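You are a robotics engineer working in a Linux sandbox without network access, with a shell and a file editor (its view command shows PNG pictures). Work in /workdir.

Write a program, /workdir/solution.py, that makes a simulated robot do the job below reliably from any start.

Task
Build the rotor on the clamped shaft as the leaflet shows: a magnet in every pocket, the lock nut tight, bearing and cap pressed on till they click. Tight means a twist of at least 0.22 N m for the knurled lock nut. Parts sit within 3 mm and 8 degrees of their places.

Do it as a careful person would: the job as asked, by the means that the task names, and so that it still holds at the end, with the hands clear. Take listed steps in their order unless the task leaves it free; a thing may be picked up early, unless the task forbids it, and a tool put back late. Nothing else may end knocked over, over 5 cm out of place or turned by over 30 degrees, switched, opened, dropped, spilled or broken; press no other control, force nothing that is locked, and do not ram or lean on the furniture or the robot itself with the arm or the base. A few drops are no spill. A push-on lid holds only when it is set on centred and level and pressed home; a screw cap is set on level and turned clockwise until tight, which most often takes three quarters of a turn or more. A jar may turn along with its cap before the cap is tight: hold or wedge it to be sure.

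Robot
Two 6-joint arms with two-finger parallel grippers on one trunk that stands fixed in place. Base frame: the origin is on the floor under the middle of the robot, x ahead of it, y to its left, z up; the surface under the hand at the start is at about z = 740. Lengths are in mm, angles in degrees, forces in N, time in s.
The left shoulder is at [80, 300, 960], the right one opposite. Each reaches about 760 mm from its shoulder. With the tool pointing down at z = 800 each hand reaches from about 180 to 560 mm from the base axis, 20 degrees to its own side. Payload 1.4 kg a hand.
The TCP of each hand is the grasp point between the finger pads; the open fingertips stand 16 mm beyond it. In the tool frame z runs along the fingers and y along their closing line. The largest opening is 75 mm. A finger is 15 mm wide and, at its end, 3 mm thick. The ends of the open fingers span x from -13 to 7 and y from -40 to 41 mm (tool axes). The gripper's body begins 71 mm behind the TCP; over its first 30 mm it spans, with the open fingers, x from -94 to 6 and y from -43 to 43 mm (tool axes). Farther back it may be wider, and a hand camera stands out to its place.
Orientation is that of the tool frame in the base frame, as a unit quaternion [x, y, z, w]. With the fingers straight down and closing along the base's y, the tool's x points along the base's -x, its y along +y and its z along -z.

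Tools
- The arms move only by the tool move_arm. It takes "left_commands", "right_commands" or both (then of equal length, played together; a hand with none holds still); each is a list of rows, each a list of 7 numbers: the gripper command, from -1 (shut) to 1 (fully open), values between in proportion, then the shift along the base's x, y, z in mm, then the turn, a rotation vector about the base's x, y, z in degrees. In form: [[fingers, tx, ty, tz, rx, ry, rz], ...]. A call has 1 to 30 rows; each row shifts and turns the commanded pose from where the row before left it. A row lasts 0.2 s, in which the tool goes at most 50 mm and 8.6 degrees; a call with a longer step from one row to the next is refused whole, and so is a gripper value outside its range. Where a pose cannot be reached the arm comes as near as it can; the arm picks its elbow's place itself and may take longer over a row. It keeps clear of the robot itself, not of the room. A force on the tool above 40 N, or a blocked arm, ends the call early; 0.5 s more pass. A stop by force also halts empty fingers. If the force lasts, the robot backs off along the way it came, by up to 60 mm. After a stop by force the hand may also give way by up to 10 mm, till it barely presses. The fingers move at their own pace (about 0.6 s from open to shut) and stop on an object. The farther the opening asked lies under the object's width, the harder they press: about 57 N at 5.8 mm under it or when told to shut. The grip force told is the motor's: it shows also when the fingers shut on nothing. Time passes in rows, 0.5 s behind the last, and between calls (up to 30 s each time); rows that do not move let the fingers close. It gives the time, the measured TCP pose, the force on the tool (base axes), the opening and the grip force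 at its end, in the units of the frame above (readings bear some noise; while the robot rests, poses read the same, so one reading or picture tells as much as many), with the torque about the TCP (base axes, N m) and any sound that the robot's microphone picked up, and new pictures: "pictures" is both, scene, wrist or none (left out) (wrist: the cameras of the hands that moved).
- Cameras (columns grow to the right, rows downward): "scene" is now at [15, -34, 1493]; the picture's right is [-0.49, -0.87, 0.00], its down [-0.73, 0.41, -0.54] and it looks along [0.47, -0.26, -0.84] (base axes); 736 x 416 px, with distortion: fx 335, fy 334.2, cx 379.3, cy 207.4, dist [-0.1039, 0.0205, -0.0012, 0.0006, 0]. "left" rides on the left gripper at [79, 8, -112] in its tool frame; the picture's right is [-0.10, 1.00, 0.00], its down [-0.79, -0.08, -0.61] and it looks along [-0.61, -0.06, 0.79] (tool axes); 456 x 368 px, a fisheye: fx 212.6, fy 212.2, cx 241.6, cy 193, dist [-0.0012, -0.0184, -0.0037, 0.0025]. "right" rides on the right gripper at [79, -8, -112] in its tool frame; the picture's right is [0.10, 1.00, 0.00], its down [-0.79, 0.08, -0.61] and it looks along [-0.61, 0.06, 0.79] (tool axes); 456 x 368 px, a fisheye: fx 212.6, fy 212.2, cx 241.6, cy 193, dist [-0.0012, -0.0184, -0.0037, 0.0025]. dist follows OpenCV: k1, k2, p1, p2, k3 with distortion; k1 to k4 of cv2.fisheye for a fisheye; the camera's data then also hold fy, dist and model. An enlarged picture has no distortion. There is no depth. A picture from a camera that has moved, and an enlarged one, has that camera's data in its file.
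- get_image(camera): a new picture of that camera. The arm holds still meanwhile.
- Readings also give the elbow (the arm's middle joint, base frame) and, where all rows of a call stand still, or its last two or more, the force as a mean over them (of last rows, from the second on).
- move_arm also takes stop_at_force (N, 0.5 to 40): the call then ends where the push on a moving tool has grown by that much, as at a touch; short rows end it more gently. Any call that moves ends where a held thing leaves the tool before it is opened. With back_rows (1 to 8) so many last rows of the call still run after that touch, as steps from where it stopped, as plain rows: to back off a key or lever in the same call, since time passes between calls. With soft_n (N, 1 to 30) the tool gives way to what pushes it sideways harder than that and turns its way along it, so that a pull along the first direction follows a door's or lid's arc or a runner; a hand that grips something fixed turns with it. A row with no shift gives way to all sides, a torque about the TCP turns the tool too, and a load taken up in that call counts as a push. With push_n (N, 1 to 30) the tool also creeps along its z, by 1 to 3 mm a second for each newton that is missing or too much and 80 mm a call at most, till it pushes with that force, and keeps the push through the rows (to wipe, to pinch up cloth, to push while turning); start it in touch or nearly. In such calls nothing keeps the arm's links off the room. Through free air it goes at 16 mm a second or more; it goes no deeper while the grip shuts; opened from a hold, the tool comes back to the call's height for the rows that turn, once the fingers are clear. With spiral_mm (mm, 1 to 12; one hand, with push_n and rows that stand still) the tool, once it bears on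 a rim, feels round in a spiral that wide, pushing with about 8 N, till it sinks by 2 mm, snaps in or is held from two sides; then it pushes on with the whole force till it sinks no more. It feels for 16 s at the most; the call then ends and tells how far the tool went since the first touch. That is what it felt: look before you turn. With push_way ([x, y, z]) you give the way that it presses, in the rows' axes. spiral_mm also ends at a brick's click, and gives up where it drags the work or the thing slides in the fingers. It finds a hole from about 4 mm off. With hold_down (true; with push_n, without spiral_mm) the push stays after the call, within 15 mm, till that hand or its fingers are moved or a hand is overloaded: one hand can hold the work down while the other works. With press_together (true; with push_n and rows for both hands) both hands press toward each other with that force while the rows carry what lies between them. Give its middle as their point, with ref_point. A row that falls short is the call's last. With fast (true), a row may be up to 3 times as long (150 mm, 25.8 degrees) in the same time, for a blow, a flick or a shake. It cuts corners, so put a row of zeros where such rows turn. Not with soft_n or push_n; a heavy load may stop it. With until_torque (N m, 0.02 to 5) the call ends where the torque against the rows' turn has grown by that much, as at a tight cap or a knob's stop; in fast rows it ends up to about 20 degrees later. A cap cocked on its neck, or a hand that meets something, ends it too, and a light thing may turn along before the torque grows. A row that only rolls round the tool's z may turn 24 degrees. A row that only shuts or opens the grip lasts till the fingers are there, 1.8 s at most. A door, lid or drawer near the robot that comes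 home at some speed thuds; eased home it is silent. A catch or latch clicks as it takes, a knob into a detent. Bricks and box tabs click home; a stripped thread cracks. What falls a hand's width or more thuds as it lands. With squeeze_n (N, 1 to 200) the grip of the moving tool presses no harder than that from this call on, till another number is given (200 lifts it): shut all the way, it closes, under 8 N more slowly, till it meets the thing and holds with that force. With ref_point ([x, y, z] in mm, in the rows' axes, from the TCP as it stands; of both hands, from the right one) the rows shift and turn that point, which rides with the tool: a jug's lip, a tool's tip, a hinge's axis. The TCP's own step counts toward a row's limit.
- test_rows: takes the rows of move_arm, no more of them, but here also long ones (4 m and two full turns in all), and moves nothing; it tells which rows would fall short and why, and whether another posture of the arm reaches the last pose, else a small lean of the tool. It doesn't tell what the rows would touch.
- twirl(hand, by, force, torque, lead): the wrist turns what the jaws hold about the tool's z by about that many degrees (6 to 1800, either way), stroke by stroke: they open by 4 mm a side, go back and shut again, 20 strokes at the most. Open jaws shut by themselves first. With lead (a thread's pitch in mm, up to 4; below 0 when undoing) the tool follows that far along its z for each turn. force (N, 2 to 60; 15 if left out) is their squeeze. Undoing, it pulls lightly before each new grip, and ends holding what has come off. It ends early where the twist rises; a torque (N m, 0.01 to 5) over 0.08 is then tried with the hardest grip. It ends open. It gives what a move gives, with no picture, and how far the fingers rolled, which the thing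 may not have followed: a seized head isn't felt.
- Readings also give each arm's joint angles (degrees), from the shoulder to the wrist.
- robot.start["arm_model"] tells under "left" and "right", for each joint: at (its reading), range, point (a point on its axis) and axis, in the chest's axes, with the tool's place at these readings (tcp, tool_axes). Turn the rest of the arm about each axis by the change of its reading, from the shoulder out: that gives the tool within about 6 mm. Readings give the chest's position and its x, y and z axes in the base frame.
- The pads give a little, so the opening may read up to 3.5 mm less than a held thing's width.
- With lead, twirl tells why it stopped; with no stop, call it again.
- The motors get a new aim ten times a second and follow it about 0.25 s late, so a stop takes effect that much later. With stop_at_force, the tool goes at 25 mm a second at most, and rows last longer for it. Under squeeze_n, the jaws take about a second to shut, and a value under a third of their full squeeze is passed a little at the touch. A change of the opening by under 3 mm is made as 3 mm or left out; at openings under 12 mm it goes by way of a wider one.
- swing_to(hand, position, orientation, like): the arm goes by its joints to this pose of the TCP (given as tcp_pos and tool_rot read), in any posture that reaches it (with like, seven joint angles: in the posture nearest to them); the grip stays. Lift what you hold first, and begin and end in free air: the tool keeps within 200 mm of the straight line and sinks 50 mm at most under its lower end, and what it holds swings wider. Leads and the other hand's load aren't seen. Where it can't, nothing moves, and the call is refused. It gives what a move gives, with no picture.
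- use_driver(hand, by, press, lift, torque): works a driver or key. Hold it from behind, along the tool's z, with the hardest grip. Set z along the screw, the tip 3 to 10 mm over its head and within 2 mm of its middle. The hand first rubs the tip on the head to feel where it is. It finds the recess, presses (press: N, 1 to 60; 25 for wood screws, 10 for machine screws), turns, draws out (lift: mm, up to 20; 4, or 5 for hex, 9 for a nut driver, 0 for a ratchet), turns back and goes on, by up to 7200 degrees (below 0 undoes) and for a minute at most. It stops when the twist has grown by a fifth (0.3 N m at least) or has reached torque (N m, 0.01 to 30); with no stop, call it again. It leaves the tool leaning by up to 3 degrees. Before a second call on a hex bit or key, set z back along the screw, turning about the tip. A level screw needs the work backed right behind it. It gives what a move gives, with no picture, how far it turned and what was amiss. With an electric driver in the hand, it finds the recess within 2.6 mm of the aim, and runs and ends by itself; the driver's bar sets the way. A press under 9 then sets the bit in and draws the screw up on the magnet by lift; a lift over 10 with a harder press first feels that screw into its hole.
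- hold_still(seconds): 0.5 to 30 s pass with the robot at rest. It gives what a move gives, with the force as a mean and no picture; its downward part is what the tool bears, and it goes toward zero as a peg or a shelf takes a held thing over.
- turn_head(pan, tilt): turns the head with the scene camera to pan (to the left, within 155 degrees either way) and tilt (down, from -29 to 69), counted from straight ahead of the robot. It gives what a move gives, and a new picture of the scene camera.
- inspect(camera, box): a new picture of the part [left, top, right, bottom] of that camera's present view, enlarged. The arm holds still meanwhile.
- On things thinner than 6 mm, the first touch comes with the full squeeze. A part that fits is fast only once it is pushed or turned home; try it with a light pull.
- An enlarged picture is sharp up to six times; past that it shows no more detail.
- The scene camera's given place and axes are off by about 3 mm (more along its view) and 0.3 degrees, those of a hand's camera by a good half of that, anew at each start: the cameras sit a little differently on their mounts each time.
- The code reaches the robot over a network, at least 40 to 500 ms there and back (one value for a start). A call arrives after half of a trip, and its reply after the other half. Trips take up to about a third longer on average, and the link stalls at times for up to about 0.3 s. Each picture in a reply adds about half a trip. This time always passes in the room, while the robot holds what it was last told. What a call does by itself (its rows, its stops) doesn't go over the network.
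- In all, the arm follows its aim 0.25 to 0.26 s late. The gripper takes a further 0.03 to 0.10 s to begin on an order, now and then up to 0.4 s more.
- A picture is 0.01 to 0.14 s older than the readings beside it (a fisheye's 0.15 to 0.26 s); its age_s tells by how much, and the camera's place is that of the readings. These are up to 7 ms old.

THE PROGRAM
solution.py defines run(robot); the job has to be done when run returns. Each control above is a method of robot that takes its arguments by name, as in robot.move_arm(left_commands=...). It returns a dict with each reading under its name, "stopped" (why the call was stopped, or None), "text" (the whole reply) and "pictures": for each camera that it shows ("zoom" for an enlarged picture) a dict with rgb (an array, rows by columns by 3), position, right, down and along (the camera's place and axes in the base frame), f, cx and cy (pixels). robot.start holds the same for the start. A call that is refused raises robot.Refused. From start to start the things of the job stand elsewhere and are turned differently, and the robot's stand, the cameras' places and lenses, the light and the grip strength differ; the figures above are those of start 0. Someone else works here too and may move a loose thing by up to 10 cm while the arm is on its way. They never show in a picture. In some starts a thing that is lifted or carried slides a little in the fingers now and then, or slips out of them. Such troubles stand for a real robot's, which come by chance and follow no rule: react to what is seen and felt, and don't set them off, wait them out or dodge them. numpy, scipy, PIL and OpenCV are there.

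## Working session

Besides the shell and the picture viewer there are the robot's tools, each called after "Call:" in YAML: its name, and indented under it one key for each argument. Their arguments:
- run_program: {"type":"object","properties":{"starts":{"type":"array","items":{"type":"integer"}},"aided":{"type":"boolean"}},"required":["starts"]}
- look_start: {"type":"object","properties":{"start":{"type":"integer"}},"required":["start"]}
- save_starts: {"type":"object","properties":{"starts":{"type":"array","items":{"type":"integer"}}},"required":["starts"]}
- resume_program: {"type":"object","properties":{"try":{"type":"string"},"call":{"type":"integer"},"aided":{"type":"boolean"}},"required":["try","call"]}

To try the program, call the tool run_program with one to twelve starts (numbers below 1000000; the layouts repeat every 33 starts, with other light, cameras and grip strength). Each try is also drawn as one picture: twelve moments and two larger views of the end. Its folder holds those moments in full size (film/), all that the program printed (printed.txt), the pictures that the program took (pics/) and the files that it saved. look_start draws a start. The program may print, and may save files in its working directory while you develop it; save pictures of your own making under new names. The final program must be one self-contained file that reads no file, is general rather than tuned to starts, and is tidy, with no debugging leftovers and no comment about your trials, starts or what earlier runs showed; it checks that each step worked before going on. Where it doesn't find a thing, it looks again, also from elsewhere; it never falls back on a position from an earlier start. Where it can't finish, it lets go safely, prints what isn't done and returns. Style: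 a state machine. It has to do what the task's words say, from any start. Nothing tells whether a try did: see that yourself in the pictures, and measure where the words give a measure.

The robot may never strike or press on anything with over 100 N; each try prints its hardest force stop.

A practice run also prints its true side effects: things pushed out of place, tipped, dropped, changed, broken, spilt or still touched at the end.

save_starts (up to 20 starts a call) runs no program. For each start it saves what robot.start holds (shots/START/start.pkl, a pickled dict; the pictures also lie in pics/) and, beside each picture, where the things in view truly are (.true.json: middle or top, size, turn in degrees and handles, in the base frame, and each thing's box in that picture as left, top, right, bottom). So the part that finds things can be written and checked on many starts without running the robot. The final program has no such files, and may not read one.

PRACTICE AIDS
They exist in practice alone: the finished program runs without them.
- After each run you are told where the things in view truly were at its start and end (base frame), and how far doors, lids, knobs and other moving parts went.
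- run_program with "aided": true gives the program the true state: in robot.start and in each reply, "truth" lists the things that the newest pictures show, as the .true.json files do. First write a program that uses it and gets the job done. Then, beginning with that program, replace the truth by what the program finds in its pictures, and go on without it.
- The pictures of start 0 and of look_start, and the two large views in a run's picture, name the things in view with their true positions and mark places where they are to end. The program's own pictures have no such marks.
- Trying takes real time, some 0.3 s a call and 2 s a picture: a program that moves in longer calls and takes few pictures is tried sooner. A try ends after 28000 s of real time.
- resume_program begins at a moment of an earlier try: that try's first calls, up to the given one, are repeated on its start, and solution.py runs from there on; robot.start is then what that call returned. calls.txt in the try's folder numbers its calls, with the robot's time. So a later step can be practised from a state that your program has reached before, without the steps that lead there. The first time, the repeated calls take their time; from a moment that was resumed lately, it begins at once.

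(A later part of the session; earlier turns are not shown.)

```bash
cd /workdir; cat src/p1_geometry.py src/p2_vision.py
```

```text
from functools import lru_cache

import cv2
import numpy as np
from scipy.optimize import least_squares
from scipy.spatial.transform import Rotation

# ------------------------------------------------------------------ geometry
# Lengths are in mm and angles in degrees. Poses are 4 x 4 matrices.

UP = np.array([0.0, 0.0, 1.0])


def unit(v):
    return np.asarray(v, float) / (np.linalg.norm(v) + 1e-12)


def wrap(angle):
    return (angle + 180.0) % 360.0 - 180.0


def heading(v):
    return float(np.degrees(np.arctan2(v[1], v[0])))


def shift(x=0.0, y=0.0, z=0.0):
    pose = np.eye(4)
    pose[:3, 3] = x, y, z
    return pose


def _about(i, j, angle):
    pose = np.eye(4)
    c, s = np.cos(np.radians(angle)), np.sin(np.radians(angle))
    pose[i, i], pose[i, j], pose[j, i], pose[j, j] = c, -s, s, c
    return pose


def rot_x(angle):
    return _about(1, 2, angle)


def rot_y(angle):
    return _about(2, 0, angle)


def rot_z(angle):
    return _about(0, 1, angle)


def make_pose(rotation, position):
    pose = np.eye(4)
    pose[:3, :3], pose[:3, 3] = rotation, position
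    return pose


def inv(pose):
    return make_pose(pose[:3, :3].T, -pose[:3, :3].T @ pose[:3, 3])


def pos(pose):
    return pose[:3, 3].copy()


def apply(pose, points):
    return np.asarray(points, float) @ pose[:3, :3].T + pose[:3, 3]


def yaw_of(pose):
    return heading(pose[:3, 0])


def tilt_of(pose):
    return float(np.degrees(np.arccos(np.clip(pose[2, 2], -1, 1))))


def upright(position, yaw=0.0):
    return shift(*position) @ rot_z(yaw)


def nudge(pose, step):
    """The pose shifted by step[:3] and turned about its origin by the rotation vector step[3:]."""
    turn = cv2.Rodrigues(np.radians(np.asarray(step[3:6], float)))[0]
    return make_pose(turn @ pose[:3, :3], pose[:3, 3] + step[:3])


def step_between(a, b):
    """The step that nudges pose a onto pose b."""
    turn = Rotation.from_matrix(b[:3, :3] @ a[:3, :3].T).as_rotvec(degrees=True)
    return np.r_[b[:3, 3] - a[:3, 3], turn]


def raised(pose, height):
    return shift(z=height) @ pose


def tool_pose(position, facing, lean=0.0):
    """Fingers down and tipped by lean towards the heading facing; the hand camera trails behind."""
    return shift(*position) @ rot_z(facing) @ rot_y(180.0 - lean)


# ---------------------------------------------------------------- kinematics

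UPPER_ARM, FOREARM, FOREARM_BEND, WRIST = 264.0, 252.25, -13.76, 74.0
FLANGE_TO_TCP = shift(44.0, 0.0, 166.2)
JOINT_LOW = np.array([-148.0, -88.0, 26.0, -86.0, 4.0, -116.0])
JOINT_HIGH = np.array([173.0, 118.0, 173.0, 85.5, 176.0, 116.0])


def shoulder(side):
    return np.array([60.0, 300.0 * side, 960.0])


def forward(side, q):
    """TCP pose for six joint angles; side is 1 for the left arm and -1 for the right."""
    return (shift(*shoulder(side)) @ rot_z(-side * q[0]) @ shift(20.0) @ rot_y(q[1]) @ shift(z=UPPER_ARM)
            @ rot_y(q[2] + FOREARM_BEND) @ shift(z=FOREARM) @ rot_y(q[3] - FOREARM_BEND) @ shift(z=WRIST)
            @ rot_x(side * (90.0 - q[4])) @ rot_z(-side * q[5]) @ FLANGE_TO_TCP)


def inverse(side, pose):
    """Joint angles for a TCP pose, or None where the arm is too short."""
    wrist = pos(pose @ inv(FLANGE_TO_TCP)) - shoulder(side)
    pan = heading(wrist)
    local = rot_z(-pan) @ pose
    swing = -np.degrees(np.arcsin(np.clip(local[1, 2], -1, 1)))
    pitch = np.degrees(np.arctan2(local[0, 2], local[2, 2])) % 360.0
    roll = yaw_of(inv(rot_y(pitch) @ rot_x(swing)) @ local)
    out = np.hypot(wrist[0], wrist[1]) - 20.0 - WRIST * np.sin(np.radians(pitch))
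    up = wrist[2] - WRIST * np.cos(np.radians(pitch))
    cosine = (out ** 2 + up ** 2 - UPPER_ARM ** 2 - FOREARM ** 2) / (2 * UPPER_ARM * FOREARM)
    if abs(cosine) > 1.0:
        return None
    bend = np.arccos(cosine)
    lift = np.degrees(np.arctan2(out, up) - np.arctan2(FOREARM * np.sin(bend), UPPER_ARM + FOREARM * cosine))
    elbow = np.degrees(bend) - FOREARM_BEND
    return np.array([-side * pan, lift, elbow, pitch - lift - elbow, 90.0 - side * swing, -side * roll])


# -------------------------------------------------------------------- vision
# A model is an array of edge points, one a row: position, tangent, outward
# direction, the colour channel that shows the edge, and the sign of that
# channel's change going outward (0 for either).

BRIGHT, GREEN, RED, YELLOW, ANY = range(5)


def line(a, b, out, channel, sign, count=8, trim=0.1):
    a, b = np.array(a, float), np.array(b, float)
    points = a + np.linspace(trim, 1 - trim, count)[:, None] * (b - a)
    return np.c_[points, np.tile(np.r_[unit(b - a), out, channel, sign], (count, 1))]


def ring(radius, z, channel, sign, count=36, arc=(0.0, 360.0)):
    angle = np.radians(arc[0] + (np.arange(count) + 0.5) / count * (arc[1] - arc[0]))
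    c, s, o = np.cos(angle), np.sin(angle), np.zeros(count)
    return np.c_[radius * c, radius * s, o + z, -s, c, o, c, s, o, o + channel, o + sign]


def rectangle(half_x, half_y, z, channel, sign, spacing=3.0):
    sides = []
    for k, (a, b) in enumerate([(half_x, half_y), (half_y, half_x)] * 2):
        edge = line([a, -b, z], [a, b, z], [1, 0, 0], channel, sign, max(2, round(2 * b / spacing)), min(0.3, 1 / b))
        sides.append(placed(rot_z(90 * k), edge))
    return np.vstack(sides)


def flanks(radius, low, high, eye, channel=ANY, sign=0, count=8):
    """The two lines that bound an upright cylinder as seen from eye."""
    half = np.degrees(np.arccos(min(radius / (np.hypot(eye[0], eye[1]) + 1e-9), 1.0)))
    edge = line([radius, 0, low], [radius, 0, high], [1, 0, 0], channel, sign, count, 0.0)
    return np.vstack([placed(rot_z(heading(eye) + way * half), edge) for way in (1, -1)])


def placed(pose, edges):
    turn = pose[:3, :3].T
    return np.c_[edges[:, :3] @ turn + pose[:3, 3], edges[:, 3:6] @ turn, edges[:, 6:9] @ turn, edges[:, 9:]]


def camera_pose(picture):
    u, _, v = np.linalg.svd(np.array([picture["right"], picture["down"], picture["along"]], float).T)
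    return make_pose(u @ v, picture["position"])


def lens_pixels(picture, points):
    """Where points, given in the camera's frame, show in a picture of any of the lens models."""
    points = np.atleast_2d(points)
    x, y = points[:, 0] / np.maximum(points[:, 2], 1e-3), points[:, 1] / np.maximum(points[:, 2], 1e-3)
    r = np.hypot(x, y) + 1e-12
    if picture.get("model") == "fisheye":
        angle = np.arctan(r)
        scale = angle * (1 + sum(k * angle ** (2 * i + 2) for i, k in enumerate(picture["dist"]))) / r
    elif "dist" in picture:
        scale = 1 + picture["dist"][0] * r ** 2 + picture["dist"][1] * r ** 4
    else:
        scale = 1.0
    return np.c_[picture["f"] * x * scale + picture["cx"], picture["f"] * y * scale + picture["cy"]]


class Shot:
    """An undistorted picture, with the pose of its camera."""

    def __init__(self, picture, pose):
        self.rgb, self.f, self.cx, self.cy = picture["rgb"], picture["f"], picture["cx"], picture["cy"]
        self.pose = pose
        self.height, self.width = self.rgb.shape[:2]
        smooth = cv2.GaussianBlur(self.rgb.astype(np.float32), (0, 0), 0.7)
        r, g, b = np.log(smooth + 12).transpose(2, 0, 1)
        self.channels = np.stack([np.log(smooth.mean(2) + 25), 2.5 * (g - 0.7 * r - 0.3 * b),
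                                  1.5 * (r - g), 0.6 * (r + g) - 1.2 * b], -1)
        self._slopes = {}

    def eye(self, frame):
        """The camera's place in the given frame."""
        return apply(inv(frame), pos(self.pose))

    def pixels(self, points):
        local = (np.atleast_2d(points) - self.pose[:3, 3]) @ self.pose[:3, :3]
        return self.f * local[:, :2] / local[:, 2:] + [self.cx, self.cy]

    def ray(self, pixel):
        return unit(self.pose[:3, :3] @ [(pixel[0] - self.cx) / self.f, (pixel[1] - self.cy) / self.f, 1.0])

    def on_level(self, pixel, z):
        ray = self.ray(pixel)
        return pos(self.pose) + ray * (z - self.pose[2, 3]) / ray[2]

    def scale(self, point):
        """Pixels a millimetre at that point."""
        return self.f / apply(inv(self.pose), point)[2]

    def inside(self, pixels, margin=2):
        return ((pixels > margin) & (pixels < [self.width - 1 - margin, self.height - 1 - margin])).all(1)

    def sample(self, points):
        at = self.pixels(points).astype(np.float32)[None]
        return cv2.remap(self.channels, at[..., 0], at[..., 1], cv2.INTER_LINEAR, borderMode=cv2.BORDER_REPLICATE)[0]

    def project(self, edges):
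        """Pixels and outward normals of edge points."""
        at = self.pixels(edges[:, :3])
        along = self.pixels(edges[:, :3] + 0.05 * edges[:, 3:6]) - at
        out = self.pixels(edges[:, :3] + 0.05 * edges[:, 6:9]) - at
        normal = np.c_[along[:, 1], -along[:, 0]] / (np.linalg.norm(along, axis=1)[:, None] + 1e-12)
        return at, normal * np.where((normal * out).sum(1) < 0, -1, 1)[:, None]

    def slopes(self, blur):
        if blur not in self._slopes:
            soft = cv2.GaussianBlur(self.channels, (0, 0), blur)
            dx, dy = cv2.Sobel(soft, -1, 1, 0) * blur / 8, cv2.Sobel(soft, -1, 0, 1) * blur / 8
            size = np.hypot(dx, dy) + 0.05
            self._slopes[blur] = (dx / size).transpose(2, 0, 1).copy(), (dy / size).transpose(2, 0, 1).copy()
        return self._slopes[blur]

    def votes(self, edges, reach, blur):
        """How well the edges match at each shift within reach (pixels): scores, x shifts, y shifts."""
        dx, dy = self.slopes(blur)
        stride = max(1, int(blur / 1.2))
        offsets = [np.arange(-int(r / stride), int(r / stride) + 1) * stride for r in np.broadcast_to(reach, 2)]
        score = np.zeros((len(offsets[1]), len(offsets[0])), np.float32)
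        at, normals = self.project(edges)
        for (x, y), (nx, ny), (channel, sign) in zip(np.round(at).astype(int), normals.tolist(),
                                                     edges[:, 9:].astype(int).tolist()):
            i0, i1 = np.searchsorted(offsets[0], [-x, self.width - x])
            j0, j1 = np.searchsorted(offsets[1], [-y, self.height - y])
            if i1 > i0 and j1 > j0:
                part = (BRIGHT if channel == ANY else channel,
                        slice(y + offsets[1][j0], y + offsets[1][j1 - 1] + 1, stride),
                        slice(x + offsets[0][i0], x + offsets[0][i1 - 1] + 1, stride))
                match = dx[part] * nx + dy[part] * ny
                score[j0:j1, i0:i1] += match * sign if sign else np.abs(match) - 0.2
        return score / len(edges), offsets[0], offsets[1]

    def probe(self, edges, reach, floor=0.02):
        """The picture's edge nearest to each model point along its normal: pixels, normals, weights."""
        at, normal = self.project(edges)
        offsets = np.arange(-reach - 1, reach + 1.01, 0.5)
        across = np.c_[-normal[:, 1], normal[:, 0]]
        profile = 0
        for aside in (-1.2, 0.0, 1.2):
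            xy = (at[:, None] + offsets[None, :, None] * normal[:, None] + aside * across[:, None]).astype(np.float32)
            profile = profile + cv2.remap(self.channels, xy[..., 0], xy[..., 1], cv2.INTER_LINEAR,
                                          borderMode=cv2.BORDER_REPLICATE) / 3
        slopes, offsets = (profile[:, 4:] - profile[:, :-4]) / 2, offsets[2:-2]
        rows, channel, sign = np.arange(len(at)), edges[:, 9].astype(int), edges[:, 10:]
        slope = slopes[rows, :, np.minimum(channel, YELLOW)]
        slope = np.where(sign == 0, np.abs(slope), slope * sign)
        slope = np.where((channel == ANY)[:, None], np.linalg.norm(slopes[..., :2], axis=2), slope)
        middle = slope[:, 1:-1]
        peaks = (middle >= slope[:, :-2]) & (middle > slope[:, 2:]) & (middle > floor)
        merit = peaks * middle * np.exp(-0.5 * (offsets[1:-1] / (0.7 * reach)) ** 2)
        best = merit.argmax(1) + 1
        a, b, c = slope[rows, best - 1], slope[rows, best], slope[rows, best + 1]
        offset = offsets[best] + 0.5 * np.clip(0.5 * (a - c) / np.minimum(a - 2 * b + c, -1e-9), -1, 1)
        weight = peaks.any(1) * self.inside(at) * np.minimum(b / (3 * floor), 1)
        return at + offset[:, None] * normal, normal, weight


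class Match:
    """A fitted pose, the share of the model's points that lie on edges, and the spread of the six unknowns."""

    def __init__(self, pose, share, spread, hits=None):
        self.pose, self.share, self.spread, self.hits = pose, share, spread, hits


def fit(shot, edges, pose, sigma, reaches=(6, 4, 3, 2, 2), prior=None):
    """Fits a model's pose to a shot. sigma is how far the pose may be from prior, along and about its own axes."""
    prior = pose if prior is None else prior
    stiffness = np.diag(1 / np.asarray(sigma, float) ** 2)
    state = step_between(np.eye(4), inv(prior) @ pose)

    def pose_at(x):
        return prior @ nudge(np.eye(4), x)

    for reach in reaches:
        found, normal, trust = shot.probe(placed(pose_at(state), edges), reach)

        def misses(x):
            return ((shot.pixels(apply(pose_at(x), edges[:, :3])) - found) * normal).sum(1)

        miss = misses(state)
        jacobian = np.stack([(misses(state + 1e-3 * e) - miss) / 1e-3 for e in np.eye(6)], 1)
        change = np.zeros(6)
        for _ in range(6):
            weight = trust / (1 + ((miss + jacobian @ change) / max(0.7, 0.3 * reach)) ** 2) ** 2
            normal_matrix = (jacobian * weight[:, None]).T @ jacobian + stiffness
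            change = -np.linalg.solve(normal_matrix, jacobian.T @ (weight * miss) + stiffness @ state)
        state = state + change
        hits = (trust > 0) & (np.abs(miss + jacobian @ change) < 1.3)
    return Match(pose_at(state), hits.mean(), np.sqrt(np.diag(np.linalg.inv(normal_matrix))), hits)


def search(shot, edges, pose, reach, blur=2.0, count=1, apart=20):
    """Slides the model over the shot, level with pose. Gives the best places as (score, pose)."""
    score, xs, ys = shot.votes(placed(pose, edges), reach, blur)
    middle = apply(pose, edges[:, :3].mean(0))
    found = []
    for _ in range(count):
        j, i = np.unravel_index(score.argmax(), score.shape)
        moved = shot.on_level(shot.pixels(middle)[0] + [xs[i], ys[j]], middle[2])
        found.append((float(score[j, i]), shift(*(moved - middle)) @ pose))
        score[np.hypot(xs[None] - xs[i], ys[:, None] - ys[j]) < apart] = -1.0
    return found
```

```bash
cd /workdir; cat src/p3_parts.py src/p4_head.py
```

```text
# --------------------------------------------------------------------- parts
# A part's frame has its origin in the middle of its underside and z up.

TABLE = 740.0
POCKET_RADIUS = 22.3
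TRAY_SLOTS = np.array([[x, y, 0.0] for x in (-55, 0, 55) for y in (-69, -23, 23, 69)])


def outline(radius, low, high, eye, channel, sign, count=14):
    """The silhouette of an upright cylinder."""
    near = heading(eye)
    return np.vstack([ring(radius, high, channel, sign, count, (near + 95, near + 265)),
                      ring(radius, low, channel, sign, count, (near - 80, near + 80)),
                      flanks(radius, low + 1, high - 1, eye, channel, sign, max(1, int((high - low) / 4)))])


def box_outline(half, eye, low=0.0):
    """The silhouette of a dark box that stands on its underside, above the height low."""
    half = np.array(half, float)
    seen = np.sign(eye - half * UP) * (np.abs(eye - half * UP) > half)
    edges = []
    for k, (i, j) in enumerate([(1, 2), (0, 2), (0, 1)]):
        for a, b in [(1, 1), (1, -1), (-1, 1), (-1, -1)]:
            if (seen[i] == a) != (seen[j] == b):
                out = a * np.eye(3)[i] + b * np.eye(3)[j]
                middle, reach = (out + UP) * half, half * np.eye(3)[k]
                edges.append(line(middle - reach, middle + reach, unit(out), BRIGHT, 1, int(half[k]) + 1,
                                  0.5 / half[k]))
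    edges = np.vstack(edges)
    return edges[edges[:, 2] >= low - 1e-6]


def collar_edges(eye):
    return outline(23.8, 10, 22, eye, BRIGHT, 1, 10)


def plate_outline(eye):
    return np.vstack([rectangle(49.5, 59.5, 9, GREEN, 1, 8.0), collar_edges(eye)])


def plate_edges(eye):
    sockets = [placed(shift(41 * a, 51 * b), ring(2.1, 13, BRIGHT, 1, 12)) for a in (1, -1) for b in (1, -1)]
    return np.vstack(sockets + [rectangle(48.6, 58.6, 10, BRIGHT, 0, 8.0),
                                placed(shift(39), rectangle(4.5, 31.2, 10, BRIGHT, 0, 6.0))])


def pocket_edges(index):
    return placed(rot_z(60 * index) @ shift(POCKET_RADIUS), rectangle(2.8, 9.35, 26, BRIGHT, 1))


def core_edges(eye):
    return np.vstack([pocket_edges(k) for k in range(6)])


def disc_edges(eye):
    return np.vstack([outline(28.8, 0, 5, eye, YELLOW, -1), ring(10.1, 5, ANY, 0, 16)])


def nut_edges(eye):
    return np.vstack([outline(15.7, 0, 12, eye, BRIGHT, 1), ring(6.55, 12, BRIGHT, 1, 12)])


def bearing_edges(eye):
    return np.vstack([ring(12.5, 9, RED, -1, 24), ring(7.45, 9, RED, 1, 16), outline(15, 0, 9, eye, ANY, 0, 6)])


def cap_edges(eye):
    return outline(7.5, 0, 14, eye, GREEN, -1)


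def magnet_edges(eye):
    return box_outline([2.5, 9, 13], eye, low=8)


class Kind:
    """A kind of part: its look and size, the height at which it usually rests, and how it is gripped.

    yaws are the turns that look different; a part may be put down turned by any multiple of symmetry.
    """

    def __init__(self, name, edges, radius, height, rest=0, yaws=(0,), grip=0, opening=75, symmetry=10):
        self.name, self.edges, self.radius, self.height, self.rest = name, edges, radius, height, rest
        self.yaws, self.grip, self.opening, self.symmetry = yaws, grip, opening, symmetry


COLLAR = Kind("collar", collar_edges, 24, 22)
PLATE = Kind("plate", plate_outline, 75, 10, yaws=range(0, 180, 5))
DISC = Kind("disc", disc_edges, 28.8, 5, rest=17, grip=3)
CORE = Kind("core", core_edges, 29, 26, yaws=range(0, 60, 6), grip=18, symmetry=360)
MAGNET = Kind("magnet", magnet_edges, 9, 26, rest=6, yaws=range(0, 180, 12), grip=22, opening=32, symmetry=180)
NUT = Kind("nut", nut_edges, 15.7, 12, grip=8.5, opening=48)
BEARING = Kind("bearing", bearing_edges, 15, 9, grip=7.5, opening=46)
CAP = Kind("cap", cap_edges, 7.5, 14, grip=12, opening=32)


def candidates(shot, kind, poses, reach, blur, count=1):
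    """The best places for a part within reach (mm) of any of the poses, as (score, pose)."""
    scale = shot.scale(pos(poses[0]))
    found = []
    for pose in poses:
        found += search(shot, kind.edges(shot.eye(pose)), pose, np.multiply(reach, scale), blur, count,
                        kind.radius * scale)
    return strongest(found, 1.6 * kind.radius)[:count]


def strongest(found, apart):
    kept = []
    for score, pose in sorted(found, key=lambda item: -item[0]):
        if all(np.linalg.norm(pos(pose) - pos(other)) > apart for _, other in kept):
            kept.append((score, pose))
    return kept


def find_plate(shot, guess, reach, yaws, sigma):
    """Fits the shaft's plate: first its outline, then its bolts and label."""
    best = None
    for _, pose in candidates(shot, PLATE, [guess @ rot_z(yaw) for yaw in yaws], reach, 3.0):
        rough = fit(shot, plate_outline(shot.eye(pose)), pose, sigma, (14, 10, 7, 5, 3)).pose
        for start in [rough @ shift(z=z) @ rot_z(turn) for turn in (0, 180) for z in (0, -2, 2)]:
            match = fit(shot, plate_edges(None), start, sigma, (5, 4, 3, 2, 2))
            if best is None or match.share > best.share:
                best = match
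    return best


def refit(shot, kind, pose, sigma, prior=None, edges=None):
    """Fits a part that is known to a few pixels. A round part keeps its yaw."""
    sigma = [*sigma[:5], sigma[5] if len(kind.yaws) > 1 else 1e-3]
    edges = kind.edges(shot.eye(pose)) if edges is None else edges
    return fit(shot, edges, pose, sigma, (10, 7, 5, 3, 2, 2), prior)


def turned_to_mark(shot, core):
    """The core's pose, turned by sixths so that its x points along the red mark."""
    turns = [core @ rot_z(60 * k) for k in range(6)]
    return max(turns, key=lambda pose: shot.sample(apply(pose, [[x, 0, 26] for x in (11, 13, 15)]))[:, RED].sum())


def find_part(shot, kind, guess, reach, rise=3.0):
    """Finds a part that rests within reach of guess, level or tilted over the board's edge."""
    turns = (-8, 0, 8) if kind is MAGNET else kind.yaws
    level = upright(pos(guess), yaw_of(guess))
    _, pose = candidates(shot, kind, [level @ rot_z(turn) for turn in turns], reach, 2.5)[0]
    match = refit(shot, kind, pose, [5, 5, rise, 0.5, 0.5, 5])
    if kind not in (DISC, MAGNET):
        tilted = refit(shot, kind, match.pose, [5, 5, rise, 5, 5, 5])
        if tilt_of(tilted.pose) > 3.5 and tilted.share >= match.share:
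            match = tilted
    if kind is CORE:
        match.pose = turned_to_mark(shot, match.pose)
    return match


# --------------------------------------------------------------- head camera


class Head:
    """The scene camera. Its enlarged pictures are redrawn as if it looked straight down."""

    def __init__(self, robot):
        self.robot = robot
        self.picture = self.view = self.covered = self.beyond = None

    def aim(self, pan=0.0, tilt=60.0):
        self.picture = self.robot.turn_head(pan=pan, tilt=tilt)["pictures"]["scene"]

    def zoom(self, points):
        """An enlarged shot that takes in the given points."""
        height, width = self.picture["rgb"].shape[:2]
        at = lens_pixels(self.picture, apply(inv(camera_pose(self.picture)), points))
        low = np.clip(at.min(0), 0, [width - 12, height - 12])
        high = np.clip(at.max(0), low + 12, [width, height])
        picture = self.robot.inspect(camera="scene", box=[*map(float, low), *map(float, high)])["pictures"]["zoom"]
        return Shot(picture, camera_pose(picture))

    def close_up(self, point, radius):
        corners = [[x, y, z] for x in (-radius, radius) for y in (-radius, radius) for z in (-5, 5)]
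        return self.zoom(np.asarray(point) + corners)

    def overview(self, xs=(130, 830), ys=(-780, 720), tiles=(3, 3)):
        """The bench from above, one pixel a millimetre."""
        eye = pos(camera_pose(self.picture))
        pose = make_pose([[0, -1, 0], [-1, 0, 0], [0, 0, -1]], eye)
        y, x = np.meshgrid(np.arange(ys[1], ys[0], -1.0), np.arange(xs[1], xs[0], -1.0))
        ground = np.stack([x, y, np.full_like(x, TABLE + 10)], -1)
        rgb = np.zeros((*x.shape, 3), np.uint8)
        for rows in np.array_split(np.arange(x.shape[0]), tiles[0]):
            for columns in np.array_split(np.arange(x.shape[1]), tiles[1]):
                tile = np.s_[rows[0]:rows[-1] + 1, columns[0]:columns[-1] + 1]
                points = ground[tile].reshape(-1, 3)
                shot = self.zoom(points[::97])
                at = shot.pixels(points).reshape(len(rows), len(columns), 2).astype(np.float32)
                rgb[tile] = cv2.remap(shot.rgb, at[..., 0], at[..., 1], cv2.INTER_LINEAR,
                                      borderMode=cv2.BORDER_REPLICATE)
        return Shot({"rgb": rgb, "f": eye[2] - TABLE - 10, "cx": ys[1] - eye[1], "cy": xs[1] - eye[0]}, pose)

    def survey(self):
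        """Takes a new overview, and marks what lies beyond the bench's free top: floor, trunk and leaflet."""
        self.view = self.overview()
        green = np.clip(100 * cv2.medianBlur(self.view.channels[..., GREEN], 5) + 50, 0, 255).astype(np.uint8)
        other = cv2.threshold(green, 0, 1, cv2.THRESH_BINARY_INV | cv2.THRESH_OTSU)[1]
        self.covered = cv2.morphologyEx(other, cv2.MORPH_OPEN, disk(3)) > 0
        other = cv2.morphologyEx(other, cv2.MORPH_CLOSE, disk(8))
        labels = cv2.connectedComponents(cv2.morphologyEx(other, cv2.MORPH_OPEN, disk(36)))[1]
        rim = np.r_[labels[0], labels[:, 0], labels[:, -1]]
        self.beyond = np.isin(labels, rim[rim > 0])

    def is_beyond(self, point):
        x, y = self.view.pixels(point)[0].astype(int)
        return not self.view.inside(np.array([[x, y]]))[0] or bool(self.beyond[y, x])

    def scan(self, kind, count):
        """The likeliest places of a kind of part in the overview, as (score, pose)."""
        found = []
        for x in np.arange(220, 830, 175):
            for y in np.arange(-690, 700, 175):
                poses = [upright([x, y, TABLE + kind.rest], yaw) for yaw in kind.yaws]
                found += candidates(self.view, kind, poses, 90, 1.5, min(count, 8))
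        found = [(score - 0.3 * self.is_beyond(pos(pose)), pose) for score, pose in found]
        return strongest(found, 1.6 * kind.radius)[:count]

    def find_tray(self):
        """The best match of the magnets' grid, as dark spots on a bright ground: (score, pose)."""
        view, level = self.view, TABLE + MAGNET.rest + 20
        bright = view.channels[..., BRIGHT]
        ground = cv2.medianBlur((40 * bright).astype(np.uint8), 31) / 40
        spots = np.pad(np.clip(ground - cv2.GaussianBlur(bright, (0, 0), 3.5), 0, 1), 100).astype(np.float32)
        best, middle = (0.0, None), view.on_level([view.width / 2, view.height / 2], level)
        for yaw in np.arange(0, 180, 2.0):
            slots = (view.pixels(apply(upright(middle, yaw), TRAY_SLOTS)) - view.pixels(middle) + 100.5).astype(int)
            scores = sum(spots[y:y + view.height:2, x:x + view.width:2] for x, y in slots) / len(slots)
            _, score, _, pixel = cv2.minMaxLoc(scores)
            if score > best[0]:
                best = score, upright([*view.on_level(2 * np.array(pixel), level)[:2], TABLE + MAGNET.rest], yaw)
        return best

    def find_plate(self):
        best = None
        for _, collar in self.scan(COLLAR, 3):
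            match = find_plate(self.close_up(pos(collar), 95), collar, 8, PLATE.yaws, [5, 5, 0.3, 0.1, 0.1, 5])
            if best is None or match.share > best.share:
                best = match
        return best


def disk(radius):
    return cv2.getStructuringElement(cv2.MORPH_ELLIPSE, (2 * radius + 1, 2 * radius + 1))
```

```bash
cd /workdir; cat src/p5_arm.py src/p6_bench.py
```

```text
# ---------------------------------------------------------------------- arms

TRAVEL_HEIGHT = 935.0
ERROR_SIZES = np.r_[[3.0] * 6, [7.0] * 3, [1.7] * 3, [0.2] * 3]


class Arm:
    """An arm with its hand camera.

    The joint readings are off by nearly constant angles. These, the shoulder's place as the head sees it and the
    camera's seat are estimated from views of the plate. Poses given to and by this class are corrected ones.
    """

    def __init__(self, robot, side):
        self.robot, self.side, self.name = robot, side, "left" if side > 0 else "right"
        self.lens = robot.start["pictures"][self.name]
        self.errors = np.zeros(15)
        self.sightings = []
        self.sag = np.zeros(6)
        self.note(robot.start)
        self.command = self.reading
        self.mount = inv(self.reading) @ camera_pose(self.lens)
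        self.jaws = self.width

    def note(self, reply):
        self.reply = reply
        turn = Rotation.from_quat(reply[self.name + "_tool_rot"]).as_matrix()
        self.reading = make_pose(turn, reply[self.name + "_tcp_pos"])
        self.width = reply[self.name + "_grip_width"]
        self.force = np.array(reply[self.name + "_contact_force"])
        return reply

    def corrected(self, reading, errors=None):
        errors = self.errors if errors is None else errors
        return shift(*errors[6:9]) @ forward(self.side, inverse(self.side, reading) + errors[:6])

    def pose(self):
        return self.corrected(self.reading)

    def seat(self, errors=None):
        """The camera's pose in the tool frame."""
        return self.mount @ nudge(np.eye(4), (self.errors if errors is None else errors)[9:])

    def joints_for(self, pose):
        joints = inverse(self.side, shift(*-self.errors[6:9]) @ pose)
        return None if joints is None else joints - self.errors[:6]

    def margin(self, pose):
        """How many degrees the joints keep from their limits, and the elbow from being straight."""
        joints = self.joints_for(pose)
        return -90.0 if joints is None else float(min((joints - JOINT_LOW).min(), (JOINT_HIGH - joints).min()))

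    def add_sighting(self, shot, seen, known):
        """Refines the errors by a shot in which a thing with the known pose appeared at the seen pose."""
        self.sightings.append((shot.reading, inv(shot.pose) @ seen, known))

        def misses(errors):
            steps = [step_between(pose, self.corrected(reading, errors) @ self.seat(errors) @ relative)
                     for reading, relative, pose in self.sightings]
            return np.r_[(np.array(steps) / [0.8, 0.8, 1.0, 0.4, 0.4, 0.3]).ravel(), errors / ERROR_SIZES]

        self.errors = least_squares(misses, self.errors, loss="soft_l1", f_scale=2.0, x_scale=ERROR_SIZES).x

    def look(self, points):
        """An enlarged shot of the hand camera that takes in the given points."""
        height, width = self.lens["rgb"].shape[:2]
        at = lens_pixels(self.lens, apply(inv(self.pose() @ self.seat()), points))
        half = np.clip(np.ptp(at, axis=0).max() / 2, 30, 150)
        x, y = np.clip((at.min(0) + at.max(0)) / 2, half, [width - half, height - half])
        box = [float(x - half), float(y - half), float(x + half), float(y + half)]
        picture = self.robot.inspect(camera=self.name, box=box)["pictures"]["zoom"]
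        reading = camera_pose(picture) @ inv(self.mount)
        shot = Shot(picture, self.corrected(reading) @ self.seat())
        shot.reading, shot.tool = reading, self.corrected(reading)
        return shot

    def look_at(self, point, radius):
        return self.look(np.asarray(point) + radius * np.vstack([np.eye(3), -np.eye(3)]))

    def row(self, step=(0.0,) * 6):
        return [float(np.clip(self.jaws / 37.5 - 1, -1, 1)), *map(float, step)]

    def send(self, rows, **options):
        return self.note(self.robot.move_arm(**{self.name + "_commands": rows}, **options))

    def drive(self, commands, speed=150.0, rest=0, **options):
        """Runs through uncorrected poses at speed (mm a second)."""
        rows, last = [], self.command
        for command in commands:
            step = step_between(last, command)
            count = int(np.ceil(max(np.linalg.norm(step[:3]) / min(0.2 * speed, 48),
                                    np.linalg.norm(step[3:]) / min(0.1 * speed, 8), 1e-6)))
            rows += [self.row(step / count)] * count
            last = command
        rows += [self.row()] * rest
        self.command = last
        for first in range(0, len(rows), 30):
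            reply = self.send(rows[first:first + 30], **options)
            if reply["stopped"]:
                self.command = self.reading
                break
        return reply

    def move(self, *poses, **options):
        return self.drive([forward(self.side, self.joints_for(pose) + self.sag) for pose in poses], **options)

    def steer(self, pose, speed=40.0, gain=0.8):
        """Moves through free air, and learns how far the soft joints trail."""
        self.move(pose, speed=speed, rest=1)
        self.sag = np.clip(self.sag + gain * (self.joints_for(pose) - inverse(self.side, self.reading)), -4, 4)

    def descend(self, pose, heights):
        """Comes down over a pose in stages, each of which corrects the next."""
        for height in heights:
            self.steer(raised(pose, height), speed=max(30.0, 3.0 * height))

    def route(self, start, end):
        """Poses on the way by the joints, kept from dipping under the straight line."""
        first, last = self.joints_for(start), self.joints_for(end)
        poses = []
        for part in np.linspace(0, 1, 2 + int(np.abs(last - first).max() / 7))[1:]:
            pose = self.corrected(forward(self.side, first + part * (last - first)))
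            lifted = raised(pose, max(0.0, start[2, 3] + part * (end[2, 3] - start[2, 3]) - pose[2, 3]))
            poses.append(lifted if self.margin(lifted) > 0 else pose)
        return poses

    def travel(self, pose):
        return self.move(*self.route(self.pose(), pose), speed=200.0)

    def within_reach(self, pose):
        """The pose, tipped towards or away from the shoulder as little as it takes to reach it; or None."""
        axis = unit(np.cross(pos(pose) - shoulder(self.side), UP))
        for tip in sorted(range(-32, 49, 4), key=abs):
            tipped = nudge(pose, np.r_[0, 0, 0, tip * axis])
            if self.margin(tipped) > 1:
                return tipped
        return None

    def column(self, pose, step=25.0):
        """Poses from just over this one up to the height of travel."""
        rise = max(TRAVEL_HEIGHT - pose[2, 3], 10.0)
        count = int(np.ceil(rise / step))
        return [self.within_reach(raised(pose, rise * (k + 1) / count)) for k in range(count)]

    def radial(self, point):
        return heading(np.asarray(point) - shoulder(self.side))

    def calibrate(self, plate):
        """Looks at the plate in several postures. Tells whether the views agree."""
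        middle, good = apply(plate, [0, 0, 10]), 0
        for turn, lean in [(0, 5), (-60, 15), (-35, 0), (0, 28), (35, 0), (70, 15)]:
            views = [shift(*rot_z(self.radial(middle))[:3, 0] * -back)
                     @ tool_pose(middle + 185 * UP, self.radial(middle) + turn, lean) @ shift(50.0)
                     for back in range(0, 200, 15)]
            view = next((view for view in views if self.margin(view) > 4), None)
            if view is None:
                continue
            self.travel(view)
            first = not self.sightings
            shot = self.look_at(middle, 125 if first else 90)
            match = find_plate(shot, plate, 70 if first else 35, (-8, -4, 0, 4, 8), [15, 15, 15, 5, 5, 5])
            if match.share > 0.65:
                self.add_sighting(shot, match.pose, plate)
                good += 1
        return good >= 4

    def swing(self, pose):
        joints = self.joints_for(pose)
        self.command = forward(self.side, joints)
        return self.note(self.robot.swing_to(
            hand=self.name, position=pos(self.command).tolist(), like=np.insert(joints, 2, 0.0).tolist(),
            orientation=Rotation.from_matrix(self.command[:3, :3]).as_quat().tolist()))

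    def set_jaws(self, width, **options):
        self.jaws = width
        return self.send([self.row()], **options)

    def parking(self):
        """A pose beside the robot, out of the head's view."""
        return tool_pose([130, 560 * self.side, 960], 75 * self.side)


# ------------------------------------------------------------------ planning

LEANS = np.arange(-10, 36, 5)
FACINGS = np.arange(0, 360, 10)
PAD = 10.0
HOVER = 40.0
SHAFT_STEPS = [(23.8, 22), (14, 44), (9, 104.5), (6, 121.5), (5, 132.5), (3, 141.5)]


def grip_pose(height, facing, lean):
    """The tool's pose in the frame of a part that it grips at that height, near its fingertips."""
    return tool_pose([0, 0, height], facing, lean) @ shift(z=-PAD)


@lru_cache
def hand_points(opening, side):
    """Points on the fingers, the gripper's body, the wrist and the camera, in the tool frame."""
    points = []
    for z in (16, 10, 4, -2, -8, -15, -22, -30, -40, -50, -60, -75, -95):
        rear = np.interp(z, [-48, -36, -20, 0, 16], [-90, -62, -42, -21, -5])
        thick = np.interp(z, [-70, -40, -15, 0, 16], [28, 17, 8, 4, 3])
        points += [[x, way * (opening / 2 + out), z] for x in np.linspace(rear, 6.5, 2 + int((6.5 - rear) / 12))
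                   for out in (0, thick) for way in (1, -1)]
    points += [[x, y, -71] for x in np.linspace(-94, 6, 9) for y in np.linspace(-43, 43, 9)]
    points += [[x, y, z] for x in (-94, -44, 6) for y in (-48, 0, 48) for z in (-110, -170, -240)]
    points += [[x, 0, -114] for x in range(15, 70, 12)]
    points += [[83 + x, 8 * side + y, -118 + z] for x, z in ((-18, 0), (0, 18), (18, 0)) for y in (-14, 0, 14)]
    return np.array(points, float)


class Thing:
    def __init__(self, kind, pose):
        self.kind, self.pose = kind, pose


class Bench:
    """What stands on the bench, as upright cylinders, and the leaflet as a wall that leans back."""

    def __init__(self, head, plate):
        self.head, self.plate = head, plate
        self.things = []
        self.fixtures = [[*apply(plate, [x, y, 0])[:2], 38, TABLE + 13] for x in (-22, 22) for y in (-30, 30)]
        self.stack = 0.0
        view = head.view
        x, y = np.meshgrid(np.arange(view.width), np.arange(view.height))
        corner, right, down = (view.on_level(pixel, TABLE) for pixel in ([0, 0], [1, 0], [0, 1]))
        front = [(point - pos(plate)) @ plate[:3, 0] for point in (corner, right, down)]
        wall = head.beyond & (front[0] + x * (front[1] - front[0]) + y * (front[2] - front[0]) < -100)
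        self.wall = (cv2.distanceTransform((~wall).astype(np.uint8), cv2.DIST_L2, 3)
                     - cv2.distanceTransform(wall.astype(np.uint8), cv2.DIST_L2, 3))

    def cylinders(self, without=None):
        """Rows of x, y, radius and top."""
        rows = [[*pos(self.plate)[:2], radius, TABLE + top] for radius, top in SHAFT_STEPS + [(29, self.stack)]]
        rows += [[*thing.pose[:2, 3], thing.kind.radius, thing.pose[2, 3] + thing.kind.height]
                 for thing in self.things if thing is not without]
        return np.array(rows + self.fixtures)

    def clearance(self, points, cylinders):
        aside = np.hypot(points[:, :1] - cylinders[:, 0], points[:, 1:2] - cylinders[:, 1]) - cylinders[:, 2]
        gap = np.maximum(aside, points[:, 2:] - cylinders[:, 3]).min()
        view = self.head.view
        at = view.pixels(np.c_[points[:, :2], np.full(len(points), TABLE)]).astype(int)
        wall = self.wall[np.clip(at[:, 1], 0, view.height - 1), np.clip(at[:, 0], 0, view.width - 1)]
        trunk = np.maximum(points[:, 0] - 150, points[:, 2] - 900)
        return min(gap, (wall + 0.15 * (points[:, 2] - TABLE)).min(), trunk.min())

    def grip_costs(self, arms, kind, stations, without=None, opening=None, least=3.0, any_facing=False):
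        """The cost of holding a part at all its stations, by arm, lean and facing; infinite where it cannot be done.

        The last station is the highest, and the hand must be able to come down to it.
        """
        costs = np.full((len(arms), len(LEANS), len(FACINGS)), np.inf)
        cylinders = self.cylinders(without)
        for index in np.ndindex(costs.shape):
            arm, lean, facing = arms[index[0]], LEANS[index[1]], FACINGS[index[2]]
            if kind is MAGNET and facing % 180 and not any_facing:
                continue
            tools = [station @ grip_pose(kind.grip, facing, lean) for station in stations]
            if arm.margin(tools[-1]) < 3:
                continue
            margin, above = min(map(arm.margin, tools)), arm.column(tools[-1], 50.0)
            if margin < 3 or any(tool is None for tool in above):
                continue
            hand = hand_points(opening or kind.opening, arm.side)
            gap = min(self.clearance(apply(tool, hand), cylinders) for tool in tools + above)
            if gap >= least:
                costs[index] = ((lean - 10) / 15) ** 2 + (max(0, 14 - margin) / 4) ** 2 + max(0, min(least + 14, 5 * least + 5) - gap) / 3
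        return costs

    def free_spots(self, arms, count=3):
        """Places on the bare bench that are well clear and easy for the arms to reach."""
        room = cv2.distanceTransform((~self.head.covered).astype(np.uint8), cv2.DIST_L2, 3)
        cylinders, scored = self.cylinders(), []
        for x in range(260, 620, 15):
            for y in range(-400, 500, 15):
                column, row = self.head.view.pixels([x, y, TABLE])[0].astype(int)
                gaps = np.hypot(cylinders[:, 0] - x, cylinders[:, 1] - y) - cylinders[:, 2]
                clear, from_shaft = min(room[row, column], gaps.min()), gaps[0]
                reach = [np.hypot(*([x, y] - shoulder(arm.side)[:2])) for arm in arms]
                if clear > 36:
                    score = min(clear, 65) + 0.4 * min(from_shaft, 140) - 0.5 * sum(max(r - 440, 280 - r, 0)
                                                                                    for r in reach)
                    scored.append((score, upright([x, y, TABLE])))
        return [pose for _, pose in strongest(scored, 50)[:count]]


def graspable(kind, costs):
    """A magnet is gripped by its narrow edges only."""
    return np.where(FACINGS % 180 == 0, costs, np.inf) if kind is MAGNET else costs


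def best_move(kind, start, goal):
    """The cheapest way between two tables of grip costs: cost, arm index, lean, facing at the start and at the goal."""
    turns = np.arange(0, 360, kind.symmetry)
    costs = np.array([start + np.roll(goal, -turn // 10, axis=2) for turn in turns])
    turn, arm, lean, facing = np.unravel_index(costs.argmin(), costs.shape)
    return costs.min(), arm, LEANS[lean], FACINGS[facing], FACINGS[facing] + turns[turn]
```

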